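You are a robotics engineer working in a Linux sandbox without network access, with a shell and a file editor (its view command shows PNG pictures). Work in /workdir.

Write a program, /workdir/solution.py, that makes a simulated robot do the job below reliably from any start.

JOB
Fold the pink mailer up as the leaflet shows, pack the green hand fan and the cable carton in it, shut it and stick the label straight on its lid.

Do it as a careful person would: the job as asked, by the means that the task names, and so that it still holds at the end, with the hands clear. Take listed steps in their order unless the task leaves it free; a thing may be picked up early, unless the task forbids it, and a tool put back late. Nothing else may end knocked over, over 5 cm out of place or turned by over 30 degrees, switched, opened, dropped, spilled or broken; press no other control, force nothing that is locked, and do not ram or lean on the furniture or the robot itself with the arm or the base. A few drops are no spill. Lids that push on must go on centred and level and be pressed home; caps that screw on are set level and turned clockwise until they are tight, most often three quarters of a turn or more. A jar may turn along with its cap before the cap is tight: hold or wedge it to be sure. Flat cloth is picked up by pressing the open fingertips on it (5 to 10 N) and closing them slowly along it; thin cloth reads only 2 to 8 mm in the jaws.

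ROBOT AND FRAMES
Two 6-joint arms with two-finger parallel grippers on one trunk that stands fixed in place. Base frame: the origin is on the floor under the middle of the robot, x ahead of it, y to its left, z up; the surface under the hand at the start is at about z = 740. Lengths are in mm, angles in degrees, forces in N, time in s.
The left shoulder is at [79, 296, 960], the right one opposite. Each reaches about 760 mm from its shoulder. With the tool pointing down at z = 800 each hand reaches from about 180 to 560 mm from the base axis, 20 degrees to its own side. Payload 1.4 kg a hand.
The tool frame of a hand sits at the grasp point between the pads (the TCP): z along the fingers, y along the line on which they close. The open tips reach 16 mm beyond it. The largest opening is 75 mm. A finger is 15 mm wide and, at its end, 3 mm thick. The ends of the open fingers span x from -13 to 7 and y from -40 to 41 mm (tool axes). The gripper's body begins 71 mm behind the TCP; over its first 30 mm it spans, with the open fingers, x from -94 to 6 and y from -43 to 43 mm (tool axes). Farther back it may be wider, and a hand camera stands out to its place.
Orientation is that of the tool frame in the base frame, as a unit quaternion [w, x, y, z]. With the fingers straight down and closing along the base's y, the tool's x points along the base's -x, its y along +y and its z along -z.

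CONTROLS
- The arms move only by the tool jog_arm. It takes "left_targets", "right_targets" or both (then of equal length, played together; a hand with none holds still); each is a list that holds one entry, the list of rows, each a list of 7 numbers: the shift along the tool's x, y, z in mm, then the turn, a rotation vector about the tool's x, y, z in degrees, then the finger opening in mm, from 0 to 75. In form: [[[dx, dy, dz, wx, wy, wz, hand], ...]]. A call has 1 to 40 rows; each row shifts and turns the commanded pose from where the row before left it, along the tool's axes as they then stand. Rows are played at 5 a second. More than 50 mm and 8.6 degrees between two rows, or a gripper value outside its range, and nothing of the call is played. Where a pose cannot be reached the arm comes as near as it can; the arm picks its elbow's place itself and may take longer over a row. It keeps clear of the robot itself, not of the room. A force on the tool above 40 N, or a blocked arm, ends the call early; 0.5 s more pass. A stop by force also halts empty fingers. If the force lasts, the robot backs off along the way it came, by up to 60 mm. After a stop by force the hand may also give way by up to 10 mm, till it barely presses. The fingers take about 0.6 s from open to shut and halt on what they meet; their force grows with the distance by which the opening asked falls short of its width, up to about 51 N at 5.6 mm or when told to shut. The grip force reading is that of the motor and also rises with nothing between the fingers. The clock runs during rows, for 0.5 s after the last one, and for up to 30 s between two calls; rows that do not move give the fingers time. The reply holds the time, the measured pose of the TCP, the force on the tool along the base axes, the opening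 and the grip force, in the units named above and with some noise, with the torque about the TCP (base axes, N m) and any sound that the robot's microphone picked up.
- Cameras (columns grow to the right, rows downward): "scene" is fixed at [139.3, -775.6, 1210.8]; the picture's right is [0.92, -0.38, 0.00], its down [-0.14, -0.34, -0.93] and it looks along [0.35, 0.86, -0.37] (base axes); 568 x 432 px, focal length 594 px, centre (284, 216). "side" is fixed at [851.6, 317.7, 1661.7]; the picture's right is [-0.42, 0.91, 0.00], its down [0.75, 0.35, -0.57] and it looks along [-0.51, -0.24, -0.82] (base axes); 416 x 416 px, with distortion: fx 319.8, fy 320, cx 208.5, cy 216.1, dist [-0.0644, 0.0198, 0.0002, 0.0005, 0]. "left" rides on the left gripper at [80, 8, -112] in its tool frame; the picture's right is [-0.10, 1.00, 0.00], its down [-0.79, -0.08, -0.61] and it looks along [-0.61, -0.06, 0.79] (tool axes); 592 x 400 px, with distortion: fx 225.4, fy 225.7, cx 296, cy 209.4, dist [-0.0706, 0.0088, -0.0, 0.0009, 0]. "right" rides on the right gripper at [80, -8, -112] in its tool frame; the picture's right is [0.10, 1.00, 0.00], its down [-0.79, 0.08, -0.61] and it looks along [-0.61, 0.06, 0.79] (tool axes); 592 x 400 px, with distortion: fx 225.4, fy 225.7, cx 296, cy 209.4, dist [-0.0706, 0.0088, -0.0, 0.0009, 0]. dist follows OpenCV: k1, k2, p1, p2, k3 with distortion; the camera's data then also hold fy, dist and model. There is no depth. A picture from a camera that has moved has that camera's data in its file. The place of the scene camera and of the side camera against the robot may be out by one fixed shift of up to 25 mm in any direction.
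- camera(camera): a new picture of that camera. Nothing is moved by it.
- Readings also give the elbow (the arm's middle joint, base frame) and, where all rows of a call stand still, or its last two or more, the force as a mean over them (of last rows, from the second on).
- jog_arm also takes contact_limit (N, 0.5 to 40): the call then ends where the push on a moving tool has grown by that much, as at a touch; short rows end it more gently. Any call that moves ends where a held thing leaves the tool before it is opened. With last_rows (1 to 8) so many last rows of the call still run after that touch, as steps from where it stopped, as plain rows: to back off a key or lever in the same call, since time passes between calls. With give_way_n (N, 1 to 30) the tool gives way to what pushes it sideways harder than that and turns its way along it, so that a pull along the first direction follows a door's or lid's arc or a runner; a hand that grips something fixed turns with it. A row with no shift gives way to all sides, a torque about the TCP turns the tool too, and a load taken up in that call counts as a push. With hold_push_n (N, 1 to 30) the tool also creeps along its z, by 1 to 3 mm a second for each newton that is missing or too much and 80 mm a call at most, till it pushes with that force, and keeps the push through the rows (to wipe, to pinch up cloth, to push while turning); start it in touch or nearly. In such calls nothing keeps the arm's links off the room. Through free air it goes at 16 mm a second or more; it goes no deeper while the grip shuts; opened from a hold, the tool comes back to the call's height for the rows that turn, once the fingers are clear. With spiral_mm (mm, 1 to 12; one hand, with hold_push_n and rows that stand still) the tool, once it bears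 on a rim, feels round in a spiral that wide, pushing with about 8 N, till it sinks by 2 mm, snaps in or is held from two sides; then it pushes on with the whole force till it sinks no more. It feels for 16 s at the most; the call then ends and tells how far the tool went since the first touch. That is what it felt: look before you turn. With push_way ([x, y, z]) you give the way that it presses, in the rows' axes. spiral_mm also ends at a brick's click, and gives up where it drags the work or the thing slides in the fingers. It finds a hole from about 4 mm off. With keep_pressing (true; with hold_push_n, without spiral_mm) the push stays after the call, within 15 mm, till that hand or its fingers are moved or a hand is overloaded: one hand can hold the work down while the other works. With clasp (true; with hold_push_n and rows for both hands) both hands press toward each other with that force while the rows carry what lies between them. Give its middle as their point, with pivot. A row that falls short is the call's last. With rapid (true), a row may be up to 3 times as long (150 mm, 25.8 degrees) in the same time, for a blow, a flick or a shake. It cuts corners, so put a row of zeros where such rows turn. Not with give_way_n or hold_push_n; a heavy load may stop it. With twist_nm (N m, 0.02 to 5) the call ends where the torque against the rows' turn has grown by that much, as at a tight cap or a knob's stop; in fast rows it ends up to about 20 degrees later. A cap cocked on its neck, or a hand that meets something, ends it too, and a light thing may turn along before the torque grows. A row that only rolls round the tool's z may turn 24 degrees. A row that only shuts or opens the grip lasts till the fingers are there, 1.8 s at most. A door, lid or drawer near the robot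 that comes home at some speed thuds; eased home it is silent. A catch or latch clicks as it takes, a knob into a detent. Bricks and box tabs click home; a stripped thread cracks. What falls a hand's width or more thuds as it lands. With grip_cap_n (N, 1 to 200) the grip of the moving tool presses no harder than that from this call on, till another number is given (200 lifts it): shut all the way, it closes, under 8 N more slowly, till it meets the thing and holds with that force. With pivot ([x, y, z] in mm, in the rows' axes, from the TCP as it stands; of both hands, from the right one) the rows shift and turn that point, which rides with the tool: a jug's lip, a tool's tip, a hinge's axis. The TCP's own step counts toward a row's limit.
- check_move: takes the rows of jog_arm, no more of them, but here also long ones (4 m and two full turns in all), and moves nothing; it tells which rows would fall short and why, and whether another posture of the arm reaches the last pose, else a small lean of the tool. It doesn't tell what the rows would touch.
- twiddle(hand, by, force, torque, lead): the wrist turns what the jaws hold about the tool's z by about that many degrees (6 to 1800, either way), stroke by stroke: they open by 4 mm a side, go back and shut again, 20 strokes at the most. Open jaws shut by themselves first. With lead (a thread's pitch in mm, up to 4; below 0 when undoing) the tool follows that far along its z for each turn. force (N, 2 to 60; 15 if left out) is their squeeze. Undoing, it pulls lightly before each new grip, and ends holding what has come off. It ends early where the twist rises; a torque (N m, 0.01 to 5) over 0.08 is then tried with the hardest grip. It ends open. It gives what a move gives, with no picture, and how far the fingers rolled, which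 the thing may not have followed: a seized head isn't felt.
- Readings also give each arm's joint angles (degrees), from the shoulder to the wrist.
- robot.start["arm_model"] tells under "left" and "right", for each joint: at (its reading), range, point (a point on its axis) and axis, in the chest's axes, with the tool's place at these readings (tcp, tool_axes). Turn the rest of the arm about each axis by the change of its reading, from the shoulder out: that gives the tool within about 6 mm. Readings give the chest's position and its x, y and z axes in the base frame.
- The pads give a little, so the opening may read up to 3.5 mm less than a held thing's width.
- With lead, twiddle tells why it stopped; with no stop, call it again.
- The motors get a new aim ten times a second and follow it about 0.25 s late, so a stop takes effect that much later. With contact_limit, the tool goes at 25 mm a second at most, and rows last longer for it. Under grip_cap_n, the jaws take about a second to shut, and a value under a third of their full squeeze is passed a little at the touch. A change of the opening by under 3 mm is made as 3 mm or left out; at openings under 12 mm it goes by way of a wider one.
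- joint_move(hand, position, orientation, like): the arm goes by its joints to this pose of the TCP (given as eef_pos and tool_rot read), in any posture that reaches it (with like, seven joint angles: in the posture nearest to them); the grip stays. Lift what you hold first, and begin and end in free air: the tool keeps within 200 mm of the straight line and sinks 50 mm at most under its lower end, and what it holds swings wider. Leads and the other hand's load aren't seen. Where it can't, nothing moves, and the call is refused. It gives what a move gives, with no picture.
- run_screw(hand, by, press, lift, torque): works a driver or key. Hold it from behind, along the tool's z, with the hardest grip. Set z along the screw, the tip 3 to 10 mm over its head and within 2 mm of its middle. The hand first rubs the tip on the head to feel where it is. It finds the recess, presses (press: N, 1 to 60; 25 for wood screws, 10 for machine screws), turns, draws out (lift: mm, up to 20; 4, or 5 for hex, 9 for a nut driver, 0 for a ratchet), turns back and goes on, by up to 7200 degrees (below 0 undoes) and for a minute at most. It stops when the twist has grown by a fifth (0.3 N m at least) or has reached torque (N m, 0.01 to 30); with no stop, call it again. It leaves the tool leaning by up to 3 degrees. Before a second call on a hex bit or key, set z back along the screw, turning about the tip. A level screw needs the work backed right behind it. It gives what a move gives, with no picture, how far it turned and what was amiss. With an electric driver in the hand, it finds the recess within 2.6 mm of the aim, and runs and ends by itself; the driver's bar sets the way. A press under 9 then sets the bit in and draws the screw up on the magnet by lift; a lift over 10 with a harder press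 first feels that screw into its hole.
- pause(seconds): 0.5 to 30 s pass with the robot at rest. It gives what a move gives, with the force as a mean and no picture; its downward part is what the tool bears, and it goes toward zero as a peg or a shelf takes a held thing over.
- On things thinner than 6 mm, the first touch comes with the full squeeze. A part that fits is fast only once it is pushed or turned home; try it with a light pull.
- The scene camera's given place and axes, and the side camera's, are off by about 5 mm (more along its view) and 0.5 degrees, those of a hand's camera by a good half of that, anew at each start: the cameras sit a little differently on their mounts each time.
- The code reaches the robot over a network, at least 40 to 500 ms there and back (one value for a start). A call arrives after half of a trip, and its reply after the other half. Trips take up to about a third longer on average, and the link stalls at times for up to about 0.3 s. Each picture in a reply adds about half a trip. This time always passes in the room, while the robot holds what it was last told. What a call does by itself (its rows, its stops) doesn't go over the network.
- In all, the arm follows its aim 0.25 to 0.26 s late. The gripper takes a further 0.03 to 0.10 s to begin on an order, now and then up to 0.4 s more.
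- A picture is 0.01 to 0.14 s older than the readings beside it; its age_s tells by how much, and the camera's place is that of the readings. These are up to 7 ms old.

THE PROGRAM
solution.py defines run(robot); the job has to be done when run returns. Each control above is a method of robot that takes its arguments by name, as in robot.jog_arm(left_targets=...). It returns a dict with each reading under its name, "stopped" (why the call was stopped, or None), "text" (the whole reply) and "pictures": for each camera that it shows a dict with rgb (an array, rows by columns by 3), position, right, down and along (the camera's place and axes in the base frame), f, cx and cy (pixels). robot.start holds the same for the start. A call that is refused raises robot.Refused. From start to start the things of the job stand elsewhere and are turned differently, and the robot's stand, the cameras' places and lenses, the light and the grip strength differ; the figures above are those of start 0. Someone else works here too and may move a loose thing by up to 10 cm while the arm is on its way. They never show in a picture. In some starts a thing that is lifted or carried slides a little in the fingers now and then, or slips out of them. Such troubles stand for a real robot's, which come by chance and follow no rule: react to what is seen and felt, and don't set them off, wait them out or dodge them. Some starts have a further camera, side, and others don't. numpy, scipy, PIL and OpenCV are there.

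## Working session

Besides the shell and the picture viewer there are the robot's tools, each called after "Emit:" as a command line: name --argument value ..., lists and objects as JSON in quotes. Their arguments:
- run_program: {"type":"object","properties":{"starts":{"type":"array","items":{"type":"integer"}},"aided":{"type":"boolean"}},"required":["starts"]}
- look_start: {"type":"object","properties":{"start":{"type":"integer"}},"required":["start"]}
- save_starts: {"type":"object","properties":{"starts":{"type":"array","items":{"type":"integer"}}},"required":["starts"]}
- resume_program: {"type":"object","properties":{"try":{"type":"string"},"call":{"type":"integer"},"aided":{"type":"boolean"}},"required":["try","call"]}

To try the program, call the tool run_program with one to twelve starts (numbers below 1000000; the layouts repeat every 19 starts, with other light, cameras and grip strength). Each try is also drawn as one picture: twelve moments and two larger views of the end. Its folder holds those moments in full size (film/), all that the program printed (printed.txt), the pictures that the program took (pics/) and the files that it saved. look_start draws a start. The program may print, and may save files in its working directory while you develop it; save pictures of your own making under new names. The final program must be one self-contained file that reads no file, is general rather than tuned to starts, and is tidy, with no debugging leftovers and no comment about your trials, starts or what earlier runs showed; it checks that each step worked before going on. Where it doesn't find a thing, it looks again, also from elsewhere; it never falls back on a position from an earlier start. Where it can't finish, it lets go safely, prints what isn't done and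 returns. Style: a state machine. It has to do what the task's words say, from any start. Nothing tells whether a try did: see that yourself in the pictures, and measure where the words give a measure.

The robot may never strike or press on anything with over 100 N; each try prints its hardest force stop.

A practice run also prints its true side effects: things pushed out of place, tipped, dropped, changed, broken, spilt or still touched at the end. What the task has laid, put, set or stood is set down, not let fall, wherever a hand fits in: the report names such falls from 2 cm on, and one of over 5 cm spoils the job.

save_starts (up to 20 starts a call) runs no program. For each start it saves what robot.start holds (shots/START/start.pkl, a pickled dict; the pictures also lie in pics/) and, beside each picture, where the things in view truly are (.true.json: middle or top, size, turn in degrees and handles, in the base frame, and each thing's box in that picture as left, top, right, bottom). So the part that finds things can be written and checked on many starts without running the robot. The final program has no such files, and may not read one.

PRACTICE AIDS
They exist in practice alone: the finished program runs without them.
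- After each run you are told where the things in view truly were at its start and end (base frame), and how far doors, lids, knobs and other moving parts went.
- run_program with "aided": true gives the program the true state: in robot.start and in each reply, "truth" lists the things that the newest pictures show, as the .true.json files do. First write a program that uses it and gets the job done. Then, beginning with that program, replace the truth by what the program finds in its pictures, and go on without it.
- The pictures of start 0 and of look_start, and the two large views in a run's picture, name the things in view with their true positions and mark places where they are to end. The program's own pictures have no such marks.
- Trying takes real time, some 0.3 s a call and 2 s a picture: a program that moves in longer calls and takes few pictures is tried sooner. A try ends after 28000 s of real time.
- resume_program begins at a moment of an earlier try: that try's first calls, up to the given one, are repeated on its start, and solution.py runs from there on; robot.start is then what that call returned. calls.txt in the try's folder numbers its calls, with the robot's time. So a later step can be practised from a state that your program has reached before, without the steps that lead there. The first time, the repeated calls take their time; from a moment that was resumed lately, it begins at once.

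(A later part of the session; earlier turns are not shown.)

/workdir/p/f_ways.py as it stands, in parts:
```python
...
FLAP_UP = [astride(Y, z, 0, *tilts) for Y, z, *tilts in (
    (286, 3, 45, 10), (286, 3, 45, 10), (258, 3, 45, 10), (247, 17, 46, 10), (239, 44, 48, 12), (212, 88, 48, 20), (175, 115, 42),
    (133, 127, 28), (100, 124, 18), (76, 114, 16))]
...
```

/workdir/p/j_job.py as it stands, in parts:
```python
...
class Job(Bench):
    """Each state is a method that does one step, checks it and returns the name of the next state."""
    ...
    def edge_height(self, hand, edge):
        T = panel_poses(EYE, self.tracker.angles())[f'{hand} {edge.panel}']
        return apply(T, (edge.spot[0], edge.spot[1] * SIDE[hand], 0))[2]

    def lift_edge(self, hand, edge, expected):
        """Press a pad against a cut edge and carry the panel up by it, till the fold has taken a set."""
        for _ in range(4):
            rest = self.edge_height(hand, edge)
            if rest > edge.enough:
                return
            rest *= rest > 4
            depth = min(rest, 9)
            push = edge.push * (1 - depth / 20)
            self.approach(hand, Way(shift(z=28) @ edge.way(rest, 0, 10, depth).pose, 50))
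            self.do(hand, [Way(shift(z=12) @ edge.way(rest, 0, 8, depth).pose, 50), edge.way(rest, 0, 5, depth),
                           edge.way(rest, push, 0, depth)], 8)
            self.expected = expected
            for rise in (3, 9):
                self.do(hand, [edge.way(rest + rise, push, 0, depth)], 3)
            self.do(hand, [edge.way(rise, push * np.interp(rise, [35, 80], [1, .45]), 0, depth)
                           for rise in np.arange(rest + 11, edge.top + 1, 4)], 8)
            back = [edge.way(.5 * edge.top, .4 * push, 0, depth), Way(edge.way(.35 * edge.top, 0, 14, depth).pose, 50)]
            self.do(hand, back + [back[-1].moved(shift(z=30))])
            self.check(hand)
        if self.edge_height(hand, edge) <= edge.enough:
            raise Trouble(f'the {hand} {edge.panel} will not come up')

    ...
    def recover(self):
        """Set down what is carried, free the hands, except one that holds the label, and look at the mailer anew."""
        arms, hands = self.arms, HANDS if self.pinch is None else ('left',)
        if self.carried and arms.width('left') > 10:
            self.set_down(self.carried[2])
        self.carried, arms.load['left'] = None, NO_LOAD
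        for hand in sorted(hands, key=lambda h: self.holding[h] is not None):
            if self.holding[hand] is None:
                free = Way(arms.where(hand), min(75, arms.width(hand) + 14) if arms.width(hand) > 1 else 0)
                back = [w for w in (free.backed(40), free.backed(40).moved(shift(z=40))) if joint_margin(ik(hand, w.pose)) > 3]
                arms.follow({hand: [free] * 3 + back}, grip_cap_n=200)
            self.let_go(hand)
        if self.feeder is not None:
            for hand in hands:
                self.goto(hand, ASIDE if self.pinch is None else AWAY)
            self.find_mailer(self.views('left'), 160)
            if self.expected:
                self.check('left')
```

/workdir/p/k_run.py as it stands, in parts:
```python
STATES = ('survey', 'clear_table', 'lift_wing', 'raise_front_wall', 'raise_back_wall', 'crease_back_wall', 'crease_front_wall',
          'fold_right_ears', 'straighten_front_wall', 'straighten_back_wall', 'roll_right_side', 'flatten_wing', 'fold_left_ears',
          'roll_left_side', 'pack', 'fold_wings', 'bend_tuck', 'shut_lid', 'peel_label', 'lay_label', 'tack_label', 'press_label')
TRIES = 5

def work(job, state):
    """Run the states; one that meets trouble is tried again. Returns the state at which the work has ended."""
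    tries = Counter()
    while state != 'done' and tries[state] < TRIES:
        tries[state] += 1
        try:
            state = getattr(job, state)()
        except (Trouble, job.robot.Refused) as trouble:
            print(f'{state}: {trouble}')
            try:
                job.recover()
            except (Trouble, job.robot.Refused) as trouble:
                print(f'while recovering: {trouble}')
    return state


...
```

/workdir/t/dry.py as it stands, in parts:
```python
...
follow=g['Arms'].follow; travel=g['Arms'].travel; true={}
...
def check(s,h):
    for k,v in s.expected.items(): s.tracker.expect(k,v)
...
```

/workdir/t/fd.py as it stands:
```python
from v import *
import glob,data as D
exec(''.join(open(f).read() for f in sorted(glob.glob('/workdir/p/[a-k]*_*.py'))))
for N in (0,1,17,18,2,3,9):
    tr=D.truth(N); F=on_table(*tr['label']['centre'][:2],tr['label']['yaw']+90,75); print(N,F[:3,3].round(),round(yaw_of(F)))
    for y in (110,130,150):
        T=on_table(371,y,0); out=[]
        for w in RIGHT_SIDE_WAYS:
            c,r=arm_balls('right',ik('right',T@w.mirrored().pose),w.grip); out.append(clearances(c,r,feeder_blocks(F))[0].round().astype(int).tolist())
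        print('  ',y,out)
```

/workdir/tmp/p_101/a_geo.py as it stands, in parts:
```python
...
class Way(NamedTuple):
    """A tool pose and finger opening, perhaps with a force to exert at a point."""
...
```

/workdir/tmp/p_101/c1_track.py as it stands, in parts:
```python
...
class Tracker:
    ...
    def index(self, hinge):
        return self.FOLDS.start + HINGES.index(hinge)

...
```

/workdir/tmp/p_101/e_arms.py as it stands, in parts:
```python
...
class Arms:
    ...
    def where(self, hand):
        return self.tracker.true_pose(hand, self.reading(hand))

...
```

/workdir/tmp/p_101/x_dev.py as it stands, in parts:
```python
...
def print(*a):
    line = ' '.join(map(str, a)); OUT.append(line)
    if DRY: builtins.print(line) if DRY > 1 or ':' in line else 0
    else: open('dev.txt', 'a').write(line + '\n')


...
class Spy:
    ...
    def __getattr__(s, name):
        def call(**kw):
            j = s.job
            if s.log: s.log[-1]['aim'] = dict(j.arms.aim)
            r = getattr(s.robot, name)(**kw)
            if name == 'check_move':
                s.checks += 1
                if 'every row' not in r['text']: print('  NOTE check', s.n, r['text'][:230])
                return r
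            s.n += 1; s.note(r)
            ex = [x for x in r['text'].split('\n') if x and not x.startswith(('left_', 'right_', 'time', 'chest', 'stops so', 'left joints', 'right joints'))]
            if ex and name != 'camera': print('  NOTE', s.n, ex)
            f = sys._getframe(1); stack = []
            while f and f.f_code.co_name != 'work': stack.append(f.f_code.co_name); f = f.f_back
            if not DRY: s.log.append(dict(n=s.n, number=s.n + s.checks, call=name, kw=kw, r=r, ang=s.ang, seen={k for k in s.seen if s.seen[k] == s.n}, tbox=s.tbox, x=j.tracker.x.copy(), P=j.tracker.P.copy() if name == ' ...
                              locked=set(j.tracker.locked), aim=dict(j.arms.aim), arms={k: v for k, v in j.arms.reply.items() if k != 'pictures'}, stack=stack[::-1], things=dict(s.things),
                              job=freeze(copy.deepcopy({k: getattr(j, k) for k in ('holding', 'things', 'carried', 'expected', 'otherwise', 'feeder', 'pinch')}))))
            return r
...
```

```bash
cd /workdir; python3 - <<'E'
def sub(f,a,b,n=1):
    s=open(f).read(); assert s.count(a)>=1,(f,a); assert n==0 or s.count(a)==n,(f,a,s.count(a)); open(f,'w').write(s.replace(a,b))
sub('p/f_ways.py',"(286, 3, 45, 10), (286, 3, 45, 10), (258, 3, 45, 10),","(284, 3, 42, 10), (284, 3, 42, 10), (258, 3, 44, 10),")
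sub('p/j_job.py',"""        for _ in range(4):
            rest = self.edge_height(hand, edge)
""","""        for aside in (0, 0, -7, 7):
            edge = edge._replace(spot=(edge.spot[0] + aside, edge.spot[1]))
            rest = self.edge_height(hand, edge)
""")
sub('p/j_job.py',"for aside in (0, 0, -7, 7):","for aside in (0, 0, -6, 12):")
sub('p/j_job.py',"""            if self.expected:
                self.check('left')""","""            if self.expected:
                self.check('left')

    def give_up(self):
        \"\"\"Let go of the label too, and take the hands clear.\"\"\"
        if self.pinch is not None:
            self.pinch = None
            self.arms.follow({'right': [Way(self.arms.where('right'), 10)] * 3})
            self.recover()""")
s=open('p/k_run.py').read(); a=s.index("def work(")
s=s[:a]+'''def attempt(job, step):
    """What a step of the job returns, or None after trouble."""
    try:
        return getattr(job, step)()
    except (Trouble, job.robot.Refused) as trouble:
        print(f'{step}: {trouble}')


def work(job, state):
    """Run the states; one that meets trouble is tried again. Returns the state at which the work has ended."""
    tries = Counter()
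    while state != 'done' and tries[state] < TRIES:
        tries[state] += 1
        following = attempt(job, state)
        if following is None:
            attempt(job, 'recover')
        state = following or state
    return state


def run(robot):
    job = Job(robot)
    state = work(job, STATES[0])
    if state == 'done':
        print('The mailer is folded, packed, shut and labelled.')
    else:
        attempt(job, 'give_up')
        print('Not done:', ', '.join(name.replace('_', ' ') for name in STATES[STATES.index(state):]))
'''
open('p/k_run.py','w').write(s)
sub('p/x_dev.py',"while f and f.f_code.co_name != 'work'","while f and f.f_code.co_name not in ('work', 'attempt')")
E
sh b.sh 'GUARD=False'; cd t; python3 fd.py | sed -n 1,16p; cd ..; (RAND=200 python3 t/dry.py 0,3,17 > tmp/d1.txt 2>&1 &  RAND=200 python3 t/dry.py 1,11,18 > tmp/d2.txt 2>&1; wait); cat tmp/d1.txt tmp/d2.txt | cut -c1-200; cp -r p tmp/p_102
```

```text
0 [ 492. -310.  815.] -18
   110 [[44, 35], [26, 4], [26, 4], [34, 12], [36, 13], [43, 22], [87, 91], [99, 104], [88, 88], [72, 61], [106, 110]]
   130 [[62, 54], [33, 9], [33, 9], [42, 24], [47, 30], [55, 38], [104, 109], [115, 120], [103, 104], [86, 76], [120, 124]]
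   150 [[80, 74], [40, 20], [40, 20], [55, 41], [62, 48], [70, 57], [120, 124], [131, 135], [120, 120], [100, 90], [134, 139]]
1 [ 452. -356.  815.] -11
   110 [[83, 85], [19, 16], [19, 16], [43, 29], [52, 40], [62, 61], [133, 145], [145, 156], [132, 138], [97, 100], [145, 144]]
   130 [[103, 105], [39, 29], [39, 29], [55, 43], [65, 54], [81, 74], [150, 160], [161, 171], [148, 154], [113, 116], [157, 157]]
   150 [[122, 125], [56, 44], [56, 44], [68, 57], [77, 68], [97, 87], [165, 175], [179, 188], [164, 170], [130, 133], [170, 170]]
17 [ 514. -243.  815.] 0
   110 [[18, -8], [35, 11], [35, 11], [34, 11], [33, 8], [38, 13], [17, 34], [42, 55], [29, 42], [19, 25], [77, 81]]
   130 [[19, 3], [35, 11], [35, 11], [34, 11], [33, 8], [38, 13], [37, 54], [62, 70], [49, 58], [38, 38], [82, 87]]
   150 [[29, 22], [35, 11], [35, 11], [34, 12], [33, 9], [38, 16], [57, 74], [79, 87], [69, 75], [58, 53], [90, 97]]
18 [ 508. -278.  815.] -19
   110 [[37, 12], [32, 8], [32, 8], [39, 16], [42, 16], [48, 22], [52, 56], [71, 74], [59, 59], [51, 43], [87, 88]]
   130 [[47, 28], [38, 14], [38, 14], [46, 22], [48, 23], [54, 28], [72, 76], [87, 90], [79, 75], [70, 58], [96, 98]]
   150 [[61, 46], [45, 20], [45, 20], [52, 29], [55, 31], [61, 38], [91, 94], [103, 105], [95, 92], [86, 71], [108, 111]]
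--- 0
done press_label t=652 0 troubles
  edge 128.0 [array([320.,  10.]), array([320.,  10.]), array([371., 130.])] park fan [230. 460.] 90 42.666 park carton [530. 460.] -120 37.1888 grip (38, 0, 1) [364.4 137.9] -2
   fold_ears plate 4 r
   lay_label q1 -4 r; lean -1 r
   tack_label q1 -4 r; lean -1 r
--- 3
done press_label t=668 0 troubles
  edge 168.0 [array([320.,  10.]), array([320.,  10.]), array([371.,  80.])] park fan [510. 520.] 0 38.2 park carton [330. 520.] 30 36.6832 grip (32, 6, -1) [401.  80.] 20
   pick lean -1 l
   put lean -1 l
--- 17
done press_label t=680 0 troubles
  edge 232.0 [array([320.,  10.]), array([342.,  10.]), array([371., 130.])] park fan [510. 520.] 90 38.2 park carton [370. 580.] 180 42.02 grip (32, 12, 1) [370.1 128.2] -3
   pick q1 -2 l; lean -1 l
   tack_label plate 6 r
--- 1
done press_label t=648 0 troubles
  edge 168.0 [array([320.,  10.]), array([320.,  10.]), array([371., 110.])] park carton [230. 400.] 90 38.2 park fan [530. 480.] 60 26.2344 grip (32, -6, 1) [370.4 102.5] -1
   pick plate -2 l
--- 11
done press_label t=661 0 troubles
  edge 172.0 [array([320.,  10.]), array([320.,  10.]), array([371.,  10.])] park fan [450. 460.] 0 43.8176 park carton [610. 400.] 60 45.84 grip (32, 0, -1) [371.  10.] 20
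--- 18
done press_label t=655 0 troubles
  edge 180.0 [array([320.,  10.]), array([320.,  10.]), array([371., 130.])] park fan [270. 520.] 90 38.2 park carton [550. 460.] -150 36.6832 grip (32, 0, 1) [376.6 128.9] 0
   roll_side feeder 7 r
```

Emit:
run_program --starts '[95,96,98,99,100,101,103,104,105,106,111,112]' --aided true

```text
start 95: the program crashed; ended at 976 s after 559 calls; force stops 0; side effects: none; picture: runs/102_start95/film.png
truly, at the start (base frame, mm): pink mailer middle [327.0, -46.0, 741.0], turned -95.0 degrees; green hand fan middle [279.0, 425.0, 761.0], turned 143.0 degrees; pink mailer inside top [331.0, -46.0, 743.0], turned -95.0 degrees; cable carton middle [506.0, 403.0, 749.0], turned -171.0 degrees; label middle [492.0, -310.0, 815.0], turned -108.0 degrees; pink mailer front wall middle [228.0, -37.0, 741.0], turned to 0.0 degrees (shut 90.0, open 0.0); pink mailer left front ear middle [242.0, 100.0, 741.0], turned to -0.0 degrees (shut 90.0, open 0.0); pink mailer right front ear middle [217.0, -174.0, 741.0], turned to -0.0 degrees (shut 90.0, open 0.0); pink mailer left outer wall middle [341.0, 104.0, 741.0], turned to 0.0 degrees (shut 90.0, open 0.0); pink mailer back wall middle [425.0, -55.0, 741.0], turned to -0.0 degrees (shut 90.0, open 0.0); pink mailer right outer wall middle [313.0, -196.0, 741.0], turned to -0.0 degrees (shut 90.0, open 0.0); pink mailer left wall top middle [345.0, 145.0, 741.0], turned to 0.0 degrees (shut 90.0, open 0.0); pink mailer left inner wall middle [348.0, 185.0, 741.0], turned to 0.0 degrees (shut 90.0, open 0.0); pink mailer left back ear middle [437.0, 82.0, 741.0], turned to 0.0 degrees (shut 90.0, open 0.0); pink mailer right wall top middle [309.0, -237.0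, 741.0], turned to 0.0 degrees (shut 90.0, open 0.0); pink mailer right back ear middle [411.0, -192.0, 741.0], turned to 0.0 degrees (shut 90.0, open 0.0)
truly, at the end (base frame, mm): pink mailer middle [362.0, 126.0, 741.0], turned -88.0 degrees; label middle [368.0, 126.0, 819.0], turned -89.0 degrees; pink mailer left wall top middle [359.0, 236.0, 817.0], turned to 90.0 degrees (shut 90.0, open 0.0); pink mailer left outer wall middle [359.0, 240.0, 779.0], turned to 89.6 degrees (shut 90.0, open 0.0); pink mailer left lid wing middle [359.0, 226.0, 790.0], turned to 94.8 degrees (shut 90.0, open 0.0); pink mailer right wall top middle [366.0, 16.0, 817.0], turned to 89.6 degrees (shut 90.0, open 0.0); pink mailer right outer wall middle [366.0, 13.0, 779.0], turned to 89.6 degrees (shut 90.0, open 0.0); pink mailer right lid wing middle [366.0, 26.0, 790.0], turned to 93.9 degrees (shut 90.0, open 0.0); pink mailer right inner wall middle [366.0, 20.0, 780.0], turned to 89.9 degrees (shut 90.0, open 0.0); pink mailer lid middle [363.0, 126.0, 818.0], turned to 88.0 degrees (shut 90.0, open 0.0); pink mailer back wall middle [423.0, 128.0, 779.0], turned to 90.9 degrees (shut 90.0, open 0.0); pink mailer tuck flap middle [304.0, 124.0, 785.0], turned to 91.7 degrees (shut 90.0, open 0.0); pink mailer front wall middle [301.0, 124.0, 779.0], turned to 89.3 degrees (shut 90.0, open 0.0); label feeder middle [523.0, -320.0, 777.0], turned -108.0 degrees; mailer leaflet middle [761.0, -32.0, 873.0], turned -96.0 degrees
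truly, parts that move: pink mailer front wall turns from 90 (shut) to 0 (open) degrees: 0 at the start, 0 to 146.7 on the way, 89.3 at the end; pink mailer left front ear turns from 90 (shut) to 0 (open) degrees: -0 at the start, -23.7 to 157.2 on the way, 89.5 at the end; pink mailer right front ear turns from 90 (shut) to 0 (open) degrees: -0 at the start, -23.7 to 154.6 on the way, 90 at the end; pink mailer left outer wall turns from 90 (shut) to 0 (open) degrees: 0 at the start, -0.1 to 90.3 on the way, 89.6 at the end; pink mailer back wall turns from 90 (shut) to 0 (open) degrees: -0 at the start, -1.2 to 149.9 on the way, 90.9 at the end; pink mailer right outer wall turns from 90 (shut) to 0 (open) degrees: -0 at the start, -0.1 to 90.3 on the way, 89.6 at the end; pink mailer left wall top turns from 90 (shut) to 0 (open) degrees: 0 at the start, 0 to 99.1 on the way, 90 at the end; pink mailer left inner wall turns from 90 (shut) to 0 (open) degrees: 0 at the start, 0 to 108 on the way, 89.4 at the end
done press_label t=976 0 troubles
Traceback (most recent call last):
  File "solution.py", line 2371, in run
    if not DRY: pickle.dump(spy.log, open('log.pkl', 'wb')); pickle.dump(SNAPS, open('snaps.pkl', 'wb'))
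                ~~~~~~~~~~~^^^^^^^^^^^^^^^^^^^^^^^^^^^^^^^^
_pickle.PicklingError: Can't pickle <class '<run_path>.Pinch'>: import of module '<run_path>' failed

start 96: the program crashed; ended at 947 s after 742 calls; force stops 3, the hardest at 40 N; side effects: none; picture: runs/102_start96/film.png
truly, at the start (base frame, mm): pink mailer middle [367.0, -78.0, 741.0], turned -92.0 degrees; green hand fan middle [505.0, 377.0, 761.0], turned -164.0 degrees; pink mailer inside top [371.0, -78.0, 743.0], turned -92.0 degrees; cable carton middle [359.0, 300.0, 749.0], turned 2.0 degrees; label middle [452.0, -355.0, 815.0], turned -101.0 degrees; pink mailer front wall middle [268.0, -74.0, 741.0], turned to 0.0 degrees (shut 90.0, open 0.0); pink mailer left wall top middle [374.0, 114.0, 741.0], turned to 0.0 degrees (shut 90.0, open 0.0); pink mailer left inner wall middle [375.0, 154.0, 741.0], turned to 0.0 degrees (shut 90.0, open 0.0); pink mailer left front ear middle [274.0, 63.0, 741.0], turned to -0.0 degrees (shut 90.0, open 0.0); pink mailer left outer wall middle [372.0, 73.0, 741.0], turned to 0.0 degrees (shut 90.0, open 0.0); pink mailer right front ear middle [264.0, -212.0, 741.0], turned to -0.0 degrees (shut 90.0, open 0.0); pink mailer right outer wall middle [361.0, -229.0, 741.0], turned to -0.0 degrees (shut 90.0, open 0.0); pink mailer back wall middle [466.0, -82.0, 741.0], turned to -0.0 degrees (shut 90.0, open 0.0); pink mailer right wall top middle [359.0, -270.0, 741.0], turned to 0.0 degrees (shut 90.0, open 0.0); pink mailer left back ear middle [469.0, 56.0, 741.0], turned to 0.0 degrees (shut 90.0, open 0.0); pink mailer right back ear middle [459.0, -219.0, 741.0], turned to 0.0 degrees (shut 90.0, open 0.0)
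truly, at the end (base frame, mm): label middle [390.0, 93.0, 819.0], turned -94.0 degrees; pink mailer left wall top middle [389.0, 203.0, 816.0], turned to 92.1 degrees (shut 90.0, open 0.0); pink mailer left outer wall middle [389.0, 206.0, 779.0], turned to 89.6 degrees (shut 90.0, open 0.0); pink mailer left lid wing middle [388.0, 195.0, 790.0], turned to 90.3 degrees (shut 90.0, open 0.0); pink mailer right wall top middle [378.0, -17.0, 817.0], turned to 88.3 degrees (shut 90.0, open 0.0); pink mailer right outer wall middle [378.0, -20.0, 779.0], turned to 89.6 degrees (shut 90.0, open 0.0); pink mailer right lid wing middle [378.0, -8.0, 790.0], turned to 91.6 degrees (shut 90.0, open 0.0); pink mailer right inner wall middle [378.0, -13.0, 780.0], turned to 91.2 degrees (shut 90.0, open 0.0); pink mailer lid middle [384.0, 93.0, 818.0], turned to 87.7 degrees (shut 90.0, open 0.0); pink mailer back wall middle [444.0, 90.0, 779.0], turned to 91.0 degrees (shut 90.0, open 0.0); pink mailer tuck flap middle [324.0, 96.0, 785.0], turned to 91.9 degrees (shut 90.0, open 0.0); label feeder middle [484.0, -361.0, 777.0], turned -101.0 degrees; pink mailer front wall middle [322.0, 96.0, 779.0], turned to 89.3 degrees (shut 90.0, open 0.0)
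truly, parts that move: pink mailer front wall turns from 90 (shut) to 0 (open) degrees: 0 at the start, 0 to 146.4 on the way, 89.3 at the end; pink mailer left wall top turns from 90 (shut) to 0 (open) degrees: 0 at the start, 0 to 98.5 on the way, 92.1 at the end; pink mailer left inner wall turns from 90 (shut) to 0 (open) degrees: 0 at the start, 0 to 107.8 on the way, 87.3 at the end; pink mailer left front ear turns from 90 (shut) to 0 (open) degrees: -0 at the start, -23 to 149.7 on the way, 89.5 at the end; pink mailer left outer wall turns from 90 (shut) to 0 (open) degrees: 0 at the start, -0.1 to 90.3 on the way, 89.6 at the end; pink mailer right front ear turns from 90 (shut) to 0 (open) degrees: -0 at the start, -23 to 163.1 on the way, 90 at the end; pink mailer right outer wall turns from 90 (shut) to 0 (open) degrees: -0 at the start, -0.1 to 91.1 on the way, 89.6 at the end; pink mailer back wall turns from 90 (shut) to 0 (open) degrees: -0 at the start, -1.2 to 150.4 on the way, 91 at the end
done press_label t=947 5 troubles
Traceback (most recent call last):
  File "solution.py", line 2371, in run
    if not DRY: pickle.dump(spy.log, open('log.pkl', 'wb')); pickle.dump(SNAPS, open('snaps.pkl', 'wb'))
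                ~~~~~~~~~~~^^^^^^^^^^^^^^^^^^^^^^^^^^^^^^^^
_pickle.PicklingError: Can't pickle <class '<run_path>.Pinch'>: import of module '<run_path>' failed

start 98: the program crashed; ended at 888 s after 605 calls; force stops 0; side effects: none; picture: runs/102_start98/film.png
truly, at the start (base frame, mm): pink mailer middle [410.0, 41.0, 742.0], turned -82.0 degrees; green hand fan middle [330.0, 285.0, 764.0], turned -86.0 degrees; pink mailer inside top [414.0, 41.0, 743.0], turned -82.0 degrees; cable carton middle [520.0, 351.0, 749.0], turned -24.0 degrees; label middle [478.0, -373.0, 815.0], turned -54.0 degrees; pink mailer right front ear middle [333.0, -110.0, 741.0], turned to 0.0 degrees (shut 90.0, open 0.0); pink mailer front wall middle [312.0, 26.0, 741.0], turned to 0.0 degrees (shut 90.0, open 0.0); pink mailer right outer wall middle [432.0, -108.0, 742.0], turned to -0.0 degrees (shut 90.0, open 0.0); pink mailer right wall top middle [438.0, -149.0, 742.0], turned to 0.0 degrees (shut 90.0, open 0.0); pink mailer right inner wall middle [444.0, -189.0, 742.0], turned to 0.0 degrees (shut 90.0, open 0.0); pink mailer left front ear middle [293.0, 163.0, 741.0], turned to -0.0 degrees (shut 90.0, open 0.0); pink mailer left inner wall middle [376.0, 270.0, 741.0], turned to -0.0 degrees (shut 90.0, open 0.0); pink mailer right back ear middle [527.0, -81.0, 742.0], turned to -0.0 degrees (shut 90.0, open 0.0); pink mailer back wall middle [508.0, 55.0, 742.0], turned to -0.0 degrees (shut 90.0, open 0.0); pink mailer left wall top middle [382.0, 231.0, 741.0], turned to -0.0 degrees (shut 90.0, open 0.0); pink mailer left outer wall middle [388.0, 190.0, 741.0], turned to -0.0 degrees (shut 90.0, open 0.0)
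truly, at the end (base frame, mm): label middle [367.0, 53.0, 820.0], turned -85.0 degrees; pink mailer left wall top middle [350.0, 163.0, 816.0], turned to 90.7 degrees (shut 90.0, open 0.0); pink mailer right wall top middle [371.0, -56.0, 817.0], turned to 88.5 degrees (shut 90.0, open 0.0); pink mailer right outer wall middle [372.0, -59.0, 779.0], turned to 89.6 degrees (shut 90.0, open 0.0); pink mailer right lid wing middle [370.0, -47.0, 790.0], turned to 92.5 degrees (shut 90.0, open 0.0); pink mailer right inner wall middle [371.0, -52.0, 780.0], turned to 91.0 degrees (shut 90.0, open 0.0); label feeder middle [505.0, -354.0, 777.0], turned -54.0 degrees; pink mailer lid middle [361.0, 54.0, 818.0], turned to 87.4 degrees (shut 90.0, open 0.0); pink mailer tuck flap middle [302.0, 48.0, 786.0], turned to 92.2 degrees (shut 90.0, open 0.0); pink mailer front wall middle [299.0, 48.0, 779.0], turned to 89.3 degrees (shut 90.0, open 0.0); pink mailer back wall middle [421.0, 59.0, 779.0], turned to 91.0 degrees (shut 90.0, open 0.0)
truly, parts that move: pink mailer right front ear turns from 90 (shut) to 0 (open) degrees: 0 at the start, -22.8 to 152.3 on the way, 89.6 at the end; pink mailer front wall turns from 90 (shut) to 0 (open) degrees: 0 at the start, 0 to 146.3 on the way, 89.3 at the end; pink mailer right outer wall turns from 90 (shut) to 0 (open) degrees: -0 at the start, -0.1 to 90.3 on the way, 89.6 at the end; pink mailer right wall top turns from 90 (shut) to 0 (open) degrees: 0 at the start, 0 to 90.2 on the way, 88.5 at the end; pink mailer right inner wall turns from 90 (shut) to 0 (open) degrees: 0 at the start, 0 to 111.3 on the way, 91 at the end; pink mailer left front ear turns from 90 (shut) to 0 (open) degrees: -0 at the start, -22.8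 to 155.7 on the way, 89.5 at the end; pink mailer left inner wall turns from 90 (shut) to 0 (open) degrees: -0 at the start, -0 to 108.6 on the way, 88.7 at the end; pink mailer right back ear turns from 90 (shut) to 0 (open) degrees: -0 at the start, -33.7 to 157.2 on the way, 90 at the end
done press_label t=888 1 troubles
Traceback (most recent call last):
  File "solution.py", line 2371, in run
    if not DRY: pickle.dump(spy.log, open('log.pkl', 'wb')); pickle.dump(SNAPS, open('snaps.pkl', 'wb'))
                ~~~~~~~~~~~^^^^^^^^^^^^^^^^^^^^^^^^^^^^^^^^
_pickle.PicklingError: Can't pickle <class '<run_path>.Pinch'>: import of module '<run_path>' failed

start 99: the program crashed; ended at 1025 s after 582 calls; force stops 0; side effects: none; picture: runs/102_start99/film.png
truly, at the start (base frame, mm): pink mailer middle [395.0, -92.0, 741.0], turned -120.0 degrees; green hand fan middle [449.0, 422.0, 761.0], turned -127.0 degrees; pink mailer inside top [399.0, -94.0, 743.0], turned -120.0 degrees; cable carton middle [436.0, 246.0, 749.0], turned -107.0 degrees; label middle [497.0, -419.0, 815.0], turned -99.0 degrees; pink mailer left front ear middle [379.0, 76.0, 741.0], turned to -0.0 degrees (shut 90.0, open 0.0); pink mailer left wall top middle [491.0, 75.0, 741.0], turned to 0.0 degrees (shut 90.0, open 0.0); pink mailer left inner wall middle [511.0, 110.0, 741.0], turned to 0.0 degrees (shut 90.0, open 0.0); pink mailer right front ear middle [242.0, -162.0, 741.0], turned to -0.0 degrees (shut 90.0, open 0.0); pink mailer left outer wall middle [471.0, 39.0, 741.0], turned to 0.0 degrees (shut 90.0, open 0.0); pink mailer right outer wall middle [320.0, -222.0, 741.0], turned to -0.0 degrees (shut 90.0, open 0.0); pink mailer front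 wall middle [310.0, -42.0, 741.0], turned to 0.0 degrees (shut 90.0, open 0.0); pink mailer right wall top middle [300.0, -258.0, 741.0], turned to 0.0 degrees (shut 90.0, open 0.0); pink mailer right inner wall middle [280.0, -293.0, 741.0], turned to 0.0 degrees (shut 90.0, open 0.0); pink mailer right back ear middle [412.0, -260.0, 741.0], turned to 0.0 degrees (shut 90.0, open 0.0); pink mailer back wall middle [481.0, -141.0, 741.0], turned to -0.0 degrees (shut 90.0, open 0.0)
truly, at the end (base frame, mm): pink mailer middle [373.0, 43.0, 741.0], turned -91.0 degrees; label middle [378.0, 44.0, 820.0], turned -91.0 degrees; pink mailer left wall top middle [374.0, 153.0, 816.0], turned to 91.4 degrees (shut 90.0, open 0.0); pink mailer left outer wall middle [374.0, 157.0, 779.0], turned to 89.6 degrees (shut 90.0, open 0.0); pink mailer left lid wing middle [374.0, 144.0, 790.0], turned to 93.0 degrees (shut 90.0, open 0.0); pink mailer right wall top middle [371.0, -67.0, 816.0], turned to 91.0 degrees (shut 90.0, open 0.0); pink mailer right outer wall middle [371.0, -70.0, 779.0], turned to 89.6 degrees (shut 90.0, open 0.0); pink mailer right lid wing middle [371.0, -57.0, 790.0], turned to 93.5 degrees (shut 90.0, open 0.0); pink mailer right inner wall middle [371.0, -63.0, 779.0], turned to 88.4 degrees (shut 90.0, open 0.0); pink mailer lid middle [373.0, 43.0, 818.0], turned to 87.4 degrees (shut 90.0, open 0.0); pink mailer tuck flap middle [314.0, 44.0, 786.0], turned to 92.2 degrees (shut 90.0, open 0.0); pink mailer back wall middle [434.0, 42.0, 779.0], turned to 90.9 degrees (shut 90.0, open 0.0); pink mailer front wall middle [311.0, 44.0, 779.0], turned to 89.3 degrees (shut 90.0, open 0.0); label feeder middle [529.0, -424.0, 777.0], turned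 -99.0 degrees
truly, parts that move: pink mailer left front ear turns from 90 (shut) to 0 (open) degrees: -0 at the start, -27.1 to 152.4 on the way, 89.5 at the end; pink mailer left wall top turns from 90 (shut) to 0 (open) degrees: 0 at the start, -0.1 to 99.6 on the way, 91.4 at the end; pink mailer left inner wall turns from 90 (shut) to 0 (open) degrees: 0 at the start, 0 to 106.9 on the way, 88 at the end; pink mailer right front ear turns from 90 (shut) to 0 (open) degrees: -0 at the start, -27.1 to 153.7 on the way, 90 at the end; pink mailer left outer wall turns from 90 (shut) to 0 (open) degrees: 0 at the start, -0.1 to 90.3 on the way, 89.6 at the end; pink mailer right outer wall turns from 90 (shut) to 0 (open) degrees: -0 at the start, -0.1 to 90.3 on the way, 89.6 at the end; pink mailer front wall turns from 90 (shut) to 0 (open) degrees: 0 at the start, 0 to 147.8 on the way, 89.3 at the end; pink mailer right wall top turns from 90 (shut) to 0 (open) degrees: 0 at the start, 0 to 92.7 on the way, 91 at the end
done press_label t=1024 0 troubles
Traceback (most recent call last):
  File "solution.py", line 2371, in run
    if not DRY: pickle.dump(spy.log, open('log.pkl', 'wb')); pickle.dump(SNAPS, open('snaps.pkl', 'wb'))
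                ~~~~~~~~~~~^^^^^^^^^^^^^^^^^^^^^^^^^^^^^^^^
_pickle.PicklingError: Can't pickle <class '<run_path>.Pinch'>: import of module '<run_path>' failed

start 100: the program crashed; ended at 1028 s after 708 calls; force stops 6, the hardest at 58 N; side effects: none; picture: runs/102_start100/film.png
truly, at the start (base frame, mm): pink mailer middle [414.0, -67.0, 741.0], turned -100.0 degrees; green hand fan middle [458.0, 382.0, 761.0], turned 167.0 degrees; pink mailer inside top [418.0, -68.0, 743.0], turned -100.0 degrees; cable carton middle [573.0, 234.0, 749.0], turned 67.0 degrees; label middle [588.0, -370.0, 815.0], turned -75.0 degrees; pink mailer left front ear middle [342.0, 85.0, 741.0], turned to -0.0 degrees (shut 90.0, open 0.0); pink mailer right front ear middle [294.0, -186.0, 741.0], turned to -0.0 degrees (shut 90.0, open 0.0); pink mailer front wall middle [317.0, -50.0, 741.0], turned to 0.0 degrees (shut 90.0, open 0.0); pink mailer left wall top middle [447.0, 122.0, 741.0], turned to 0.0 degrees (shut 90.0, open 0.0); pink mailer left outer wall middle [440.0, 82.0, 741.0], turned to 0.0 degrees (shut 90.0, open 0.0); pink mailer left inner wall middle [454.0, 161.0, 741.0], turned to 0.0 degrees (shut 90.0, open 0.0); pink mailer right outer wall middle [387.0, -216.0, 741.0], turned to -0.0 degrees (shut 90.0, open 0.0); pink mailer right wall top middle [380.0, -256.0, 741.0], turned to 0.0 degrees (shut 90.0, open 0.0); pink mailer right inner wall middle [373.0, -296.0, 741.0], turned to 0.0 degrees (shut 90.0, open 0.0); pink mailer right back ear middle [486.0, -220.0, 741.0], turned to 0.0 degrees (shut 90.0, open 0.0); pink mailer left back ear middle [534.0, 51.0, 741.0], turned to 0.0 degrees (shut 90.0, open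 0.0)
truly, at the end (base frame, mm): label middle [473.0, -202.0, 821.0], turned -110.0 degrees; pink mailer right wall top middle [432.0, -307.0, 817.0], turned to 89.2 degrees (shut 90.0, open 0.0); pink mailer left outer wall middle [503.0, -95.0, 779.0], turned to 89.6 degrees (shut 90.0, open 0.0); pink mailer right outer wall middle [431.0, -310.0, 779.0], turned to 89.6 degrees (shut 90.0, open 0.0); pink mailer right lid wing middle [435.0, -298.0, 791.0], turned to 92.0 degrees (shut 90.0, open 0.0); pink mailer left wall top middle [502.0, -98.0, 817.0], turned to 90.2 degrees (shut 90.0, open 0.0); pink mailer front wall middle [409.0, -183.0, 779.0], turned to 90.5 degrees (shut 90.0, open 0.0); pink mailer tuck flap middle [412.0, -184.0, 787.0], turned to 91.7 degrees (shut 90.0, open 0.0); label feeder middle [620.0, -361.0, 777.0], turned -75.0 degrees; pink mailer lid middle [469.0, -203.0, 819.0], turned to 87.9 degrees (shut 90.0, open 0.0); pink mailer back wall middle [525.0, -222.0, 779.0], turned to 89.8 degrees (shut 90.0, open 0.0)
truly, parts that move: pink mailer left front ear turns from 90 (shut) to 0 (open) degrees: -0 at the start, -25.7 to 149.8 on the way, 89.5 at the end; pink mailer right front ear turns from 90 (shut) to 0 (open) degrees: -0 at the start, -25.7 to 151.9 on the way, 89.5 at the end; pink mailer front wall turns from 90 (shut) to 0 (open) degrees: 0 at the start, 0 to 147.4 on the way, 90.5 at the end; pink mailer left wall top turns from 90 (shut) to 0 (open) degrees: 0 at the start, 0 to 99.5 on the way, 90.2 at the end; pink mailer left outer wall turns from 90 (shut) to 0 (open) degrees: 0 at the start, -0.1 to 90.3 on the way, 89.6 at the end; pink mailer left inner wall turns from 90 (shut) to 0 (open) degrees: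 0 at the start, 0 to 109.2 on the way, 88.3 at the end; pink mailer right outer wall turns from 90 (shut) to 0 (open) degrees: -0 at the start, -0.1 to 90.3 on the way, 89.6 at the end; pink mailer right wall top turns from 90 (shut) to 0 (open) degrees: 0 at the start, 0 to 91.3 on the way, 89.2 at the end
press_label press_label t=1028 8 troubles
Traceback (most recent call last):
  File "solution.py", line 2371, in run
    if not DRY: pickle.dump(spy.log, open('log.pkl', 'wb')); pickle.dump(SNAPS, open('snaps.pkl', 'wb'))
                ~~~~~~~~~~~^^^^^^^^^^^^^^^^^^^^^^^^^^^^^^^^
_pickle.PicklingError: Can't pickle <class '<run_path>.Pinch'>: import of module '<run_path>' failed

start 101: the program crashed; ended at 1037 s after 808 calls; force stops 2, the hardest at 40 N; side effects: none; picture: runs/102_start101/film.png
truly, at the start (base frame, mm): pink mailer middle [430.0, -28.0, 741.0], turned -84.0 degrees; green hand fan middle [728.0, 237.0, 761.0], turned 166.0 degrees; pink mailer inside top [434.0, -28.0, 743.0], turned -84.0 degrees; cable carton middle [593.0, 243.0, 749.0], turned -65.0 degrees; label middle [632.0, -412.0, 815.0], turned -70.0 degrees; pink mailer right front ear middle [346.0, -175.0, 741.0], turned to -0.0 degrees (shut 90.0, open 0.0); pink mailer right outer wall middle [444.0, -179.0, 741.0], turned to -0.0 degrees (shut 90.0, open 0.0); pink mailer right wall top middle [448.0, -219.0, 741.0], turned to 0.0 degrees (shut 90.0, open 0.0); pink mailer right inner wall middle [452.0, -259.0, 741.0], turned to 0.0 degrees (shut 90.0, open 0.0); pink mailer front wall middle [331.0, -38.0, 741.0], turned to 0.0 degrees (shut 90.0, open 0.0); pink mailer right back ear middle [540.0, -156.0, 741.0], turned to 0.0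 degrees (shut 90.0, open 0.0); pink mailer back wall middle [528.0, -19.0, 741.0], turned to -0.0 degrees (shut 90.0, open 0.0); pink mailer left front ear middle [319.0, 99.0, 741.0], turned to -0.0 degrees (shut 90.0, open 0.0); pink mailer right lid wing middle [638.0, -139.0, 741.0], turned to 0.0 degrees (shut 90.0, open 0.0); pink mailer left outer wall middle [415.0, 122.0, 741.0], turned to 0.0 degrees (shut 90.0, open 0.0); pink mailer lid middle [625.0, -9.0, 741.0], turned to -0.0 degrees (shut 90.0, open 0.0)
truly, at the end (base frame, mm): label middle [368.0, 18.0, 820.0], turned -92.0 degrees; pink mailer left wall top middle [366.0, 126.0, 816.0], turned to 91.6 degrees (shut 90.0, open 0.0); pink mailer left outer wall middle [366.0, 129.0, 779.0], turned to 89.6 degrees (shut 90.0, open 0.0); pink mailer left lid wing middle [366.0, 118.0, 790.0], turned to 90.0 degrees (shut 90.0, open 0.0); pink mailer right wall top middle [361.0, -94.0, 817.0], turned to 88.2 degrees (shut 90.0, open 0.0); pink mailer right outer wall middle [361.0, -98.0, 779.0], turned to 89.6 degrees (shut 90.0, open 0.0); pink mailer lid middle [364.0, 16.0, 818.0], turned to 87.5 degrees (shut 90.0, open 0.0); pink mailer right lid wing middle [361.0, -85.0, 790.0], turned to 91.6 degrees (shut 90.0, open 0.0); pink mailer right inner wall middle [361.0, -90.0, 780.0], turned to 91.2 degrees (shut 90.0, open 0.0); pink mailer back wall middle [425.0, 15.0, 779.0], turned to 90.9 degrees (shut 90.0, open 0.0); pink mailer tuck flap middle [305.0, 17.0, 786.0], turned to 92.2 degrees (shut 90.0, open 0.0); pink mailer front wall middle [302.0, 17.0, 779.0], turned to 89.3 degrees (shut 90.0, open 0.0); label feeder middle [662.0, -401.0, 777.0], turned -70.0 degrees
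truly, parts that move: pink mailer right front ear turns from 90 (shut) to 0 (open) degrees: -0 at the start, -25.3 to 158.2 on the way, 89.5 at the end; pink mailer right outer wall turns from 90 (shut) to 0 (open) degrees: -0 at the start, -0.1 to 90.3 on the way, 89.6 at the end; pink mailer right wall top turns from 90 (shut) to 0 (open) degrees: 0 at the start, 0 to 90.2 on the way, 88.2 at the end; pink mailer right inner wall turns from 90 (shut) to 0 (open) degrees: 0 at the start, 0 to 120.8 on the way, 91.2 at the end; pink mailer front wall turns from 90 (shut) to 0 (open) degrees: 0 at the start, 0 to 147.3 on the way, 89.3 at the end; pink mailer right back ear turns from 90 (shut) to 0 (open) degrees: 0 at the start, -34.5 to 146.9 on the way, 90 at the end; pink mailer back wall turns from 90 (shut) to 0 (open) degrees: -0 at the start, -1.2 to 150 on the way, 90.9 at the end; pink mailer left front ear turns from 90 (shut) to 0 (open) degrees: -0 at the start, -25.3 to 151.9 on the way, 89.5 at the end
done press_label t=1037 4 troubles
Traceback (most recent call last):
  File "solution.py", line 2371, in run
    if not DRY: pickle.dump(spy.log, open('log.pkl', 'wb')); pickle.dump(SNAPS, open('snaps.pkl', 'wb'))
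                ~~~~~~~~~~~^^^^^^^^^^^^^^^^^^^^^^^^^^^^^^^^
_pickle.PicklingError: Can't pickle <class '<run_path>.Pinch'>: import of module '<run_path>' failed

start 103: the program ran to its end; ended at 834 s after 563 calls; force stops 0; side effects: none; picture: runs/102_start103/film.png
truly, at the start (base frame, mm): pink mailer middle [316.0, 0.0, 741.0], turned -79.0 degrees; green hand fan middle [346.0, 365.0, 761.0], turned -149.0 degrees; pink mailer inside top [320.0, 1.0, 743.0], turned -79.0 degrees; cable carton middle [561.0, 283.0, 749.0], turned -143.0 degrees; label middle [605.0, -279.0, 815.0], turned -115.0 degrees; pink mailer right outer wall middle [346.0, -148.0, 741.0], turned to -0.0 degrees (shut 90.0, open 0.0); pink mailer right front ear middle [247.0, -154.0, 741.0], turned to -0.0 degrees (shut 90.0, open 0.0); pink mailer right wall top middle [354.0, -188.0, 741.0], turned to 0.0 degrees (shut 90.0, open 0.0); pink mailer left outer wall middle [287.0, 148.0, 741.0], turned to 0.0 degrees (shut 90.0, open 0.0); pink mailer left wall top middle [279.0, 188.0, 741.0], turned to 0.0 degrees (shut 90.0, open 0.0); pink mailer right inner wall middle [362.0, -228.0, 741.0], turned to 0.0 degrees (shut 90.0, open 0.0); pink mailer right back ear middle [439.0, -116.0, 741.0], turned to 0.0 degrees (shut 90.0, open 0.0); pink mailer left inner wall middle [271.0, 228.0, 741.0], turned to 0.0 degrees (shut 90.0, open 0.0); pink mailer front wall middle [219.0, -19.0, 741.0], turned to 0.0 degrees (shut 90.0, open 0.0); pink mailer left back ear middle [385.0, 154.0, 741.0], turned to 0.0 degrees (shut 90.0, open 0.0); pink mailer left front ear middle [194.0, 116.0, 741.0], turned to -0.0 degrees (shut 90.0, open 0.0)
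truly, at the end (base frame, mm): pink mailer middle [383.0, 51.0, 741.0], turned -94.0 degrees; green hand fan middle [398.0, 60.0, 764.0], turned 175.0 degrees; cable carton middle [406.0, 103.0, 781.0], turned 174.0 degrees; label middle [605.0, -279.0, 815.0], turned -115.0 degrees; pink mailer left lid wing middle [458.0, 176.0, 876.0], turned to -2.5 degrees (shut 90.0, open 0.0); pink mailer right lid wing middle [440.0, -84.0, 876.0], turned to 0.2 degrees (shut 90.0, open 0.0); pink mailer left wall top middle [391.0, 161.0, 816.0], turned to 91.8 degrees (shut 90.0, open 0.0); pink mailer right wall top middle [376.0, -59.0, 817.0], turned to 89.6 degrees (shut 90.0, open 0.0); pink mailer left outer wall middle [391.0, 164.0, 779.0], turned to 89.6 degrees (shut 90.0, open 0.0); pink mailer left inner wall middle [390.0, 157.0, 779.0], turned to 87.7 degrees (shut 90.0, open 0.0); pink mailer left front ear middle [357.0, 163.0, 778.0], turned to 89.5 degrees (shut 90.0, open 0.0); pink mailer left back ear middle [425.0, 158.0, 778.0], turned to 89.5 degrees (shut 90.0, open 0.0); pink mailer right outer wall middle [376.0, -63.0, 779.0], turned to 89.6 degrees (shut 90.0, open 0.0); pink mailer right inner wall middle [376.0, -55.0, 780.0], turned to 89.8 degrees (shut 90.0, open 0.0); pink mailer right back ear middle [410.0, -61.0, 778.0], turned to 89.5 degrees (shut 90.0, open 0.0); pink mailer right front ear middle [342.0, -57.0, 778.0], turned to 89.5 degrees (shut 90.0, open 0.0)
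truly, parts that move: pink mailer right outer wall turns from 90 (shut) to 0 (open) degrees: -0 at the start, -0.1 to 90.3 on the way, 89.6 at the end; pink mailer right front ear turns from 90 (shut) to 0 (open) degrees: -0 at the start, -24.9 to 152.5 on the way, 89.5 at the end; pink mailer right wall top turns from 90 (shut) to 0 (open) degrees: 0 at the start, 0 to 91 on the way, 89.6 at the end; pink mailer left outer wall turns from 90 (shut) to 0 (open) degrees: 0 at the start, -0.1 to 90.3 on the way, 89.6 at the end; pink mailer left wall top turns from 90 (shut) to 0 (open) degrees: 0 at the start, 0 to 99.5 on the way, 91.8 at the end; pink mailer right inner wall turns from 90 (shut) to 0 (open) degrees: 0 at the start, 0 to 110.5 on the way, 89.8 at the end; pink mailer right back ear turns from 90 (shut) to 0 (open) degrees: 0 at the start, -35.1 to 156.4 on the way, 89.5 at the end; pink mailer left inner wall turns from 90 (shut) to 0 (open) degrees: 0 at the start, 0 to 106.4 on the way, 87.7 at the end
pack pack t=832 5 troubles

start 104: the program crashed; ended at 863 s after 618 calls; force stops 1, the hardest at 40 N; side effects: none; picture: runs/102_start104/film.png
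truly, at the start (base frame, mm): pink mailer middle [251.0, -68.0, 741.0], turned -90.0 degrees; green hand fan middle [313.0, 449.0, 761.0], turned -39.0 degrees; pink mailer inside top [255.0, -68.0, 743.0], turned -90.0 degrees; cable carton middle [358.0, 255.0, 749.0], turned -149.0 degrees; label middle [498.0, -370.0, 815.0], turned -63.0 degrees; pink mailer left wall top middle [253.0, 124.0, 741.0], turned to 0.0 degrees (shut 90.0, open 0.0); pink mailer left outer wall middle [252.0, 83.0, 741.0], turned to 0.0 degrees (shut 90.0, open 0.0); pink mailer left inner wall middle [253.0, 164.0, 741.0], turned to 0.0 degrees (shut 90.0, open 0.0); pink mailer left back ear middle [350.0, 69.0, 741.0], turned to 0.0 degrees (shut 90.0, open 0.0); pink mailer left front ear middle [155.0, 71.0, 741.0], turned to -0.0 degrees (shut 90.0, open 0.0); pink mailer left lid wing middle [449.0, 61.0, 741.0], turned to 0.0 degrees (shut 90.0, open 0.0); pink mailer back wall middle [351.0, -68.0, 741.0], turned to -0.0 degrees (shut 90.0, open 0.0); pink mailer front wall middle [153.0, -67.0, 741.0], turned to 0.0 degrees (shut 90.0, open 0.0); pink mailer right outer wall middle [250.0, -219.0, 741.0], turned to -0.0 degrees (shut 90.0, open 0.0); pink mailer right back ear middle [348.0, -206.0, 741.0], turned to 0.0 degrees (shut 90.0, open 0.0); pink mailer right front ear middle [153.0, -205.0, 741.0], turned to -0.0 degrees (shut 90.0, open 0.0)
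truly, at the end (base frame, mm): label middle [382.0, 38.0, 820.0], turned -80.0 degrees; pink mailer left wall top middle [357.0, 147.0, 817.0], turned to 90.1 degrees (shut 90.0, open 0.0); pink mailer left outer wall middle [356.0, 150.0, 779.0], turned to 89.6 degrees (shut 90.0, open 0.0); pink mailer right wall top middle [400.0, -70.0, 817.0], turned to 88.8 degrees (shut 90.0, open 0.0); pink mailer right outer wall middle [401.0, -73.0, 779.0], turned to 89.6 degrees (shut 90.0, open 0.0); pink mailer right lid wing middle [398.0, -61.0, 790.0], turned to 92.0 degrees (shut 90.0, open 0.0); pink mailer right inner wall middle [399.0, -66.0, 780.0], turned to 90.7 degrees (shut 90.0, open 0.0); label feeder middle [527.0, -354.0, 777.0], turned -63.0 degrees; pink mailer lid middle [379.0, 39.0, 818.0], turned to 87.7 degrees (shut 90.0, open 0.0); pink mailer back wall middle [438.0, 51.0, 779.0], turned to 90.9 degrees (shut 90.0, open 0.0); pink mailer tuck flap middle [321.0, 27.0, 785.0], turned to 92.0 degrees (shut 90.0, open 0.0); pink mailer front wall middle [318.0, 26.0, 779.0], turned to 89.3 degrees (shut 90.0, open 0.0); mailer leaflet middle [742.0, 63.0, 873.0], turned -84.0 degrees
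truly, parts that move: pink mailer left wall top turns from 90 (shut) to 0 (open) degrees: 0 at the start, 0 to 99.2 on the way, 90.1 at the end; pink mailer left outer wall turns from 90 (shut) to 0 (open) degrees: 0 at the start, -0.1 to 90.3 on the way, 89.6 at the end; pink mailer left inner wall turns from 90 (shut) to 0 (open) degrees: 0 at the start, 0 to 109.5 on the way, 89.3 at the end; pink mailer left back ear turns from 90 (shut) to 0 (open) degrees: 0 at the start, -36.7 to 154.7 on the way, 89.5 at the end; pink mailer left front ear turns from 90 (shut) to 0 (open) degrees: -0 at the start, -24.2 to 154.9 on the way, 89.5 at the end; pink mailer left lid wing turns from 90 (shut) to 0 (open) degrees: 0 at the start, -2.9 to 172 on the way, 90.9 at the end; pink mailer back wall turns from 90 (shut) to 0 (open) degrees: -0 at the start, -1.3 to 150.6 on the way, 90.9 at the end; pink mailer front wall turns from 90 (shut) to 0 (open) degrees: 0 at the start, 0 to 146.9 on the way, 89.3 at the end
done press_label t=863 1 troubles
Traceback (most recent call last):
  File "solution.py", line 2371, in run
    if not DRY: pickle.dump(spy.log, open('log.pkl', 'wb')); pickle.dump(SNAPS, open('snaps.pkl', 'wb'))
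                ~~~~~~~~~~~^^^^^^^^^^^^^^^^^^^^^^^^^^^^^^^^
_pickle.PicklingError: Can't pickle <class '<run_path>.Pinch'>: import of module '<run_path>' failed

start 105: the program crashed; ended at 885 s after 683 calls; force stops 0; side effects: mb label is still touched; picture: runs/102_start105/film.png
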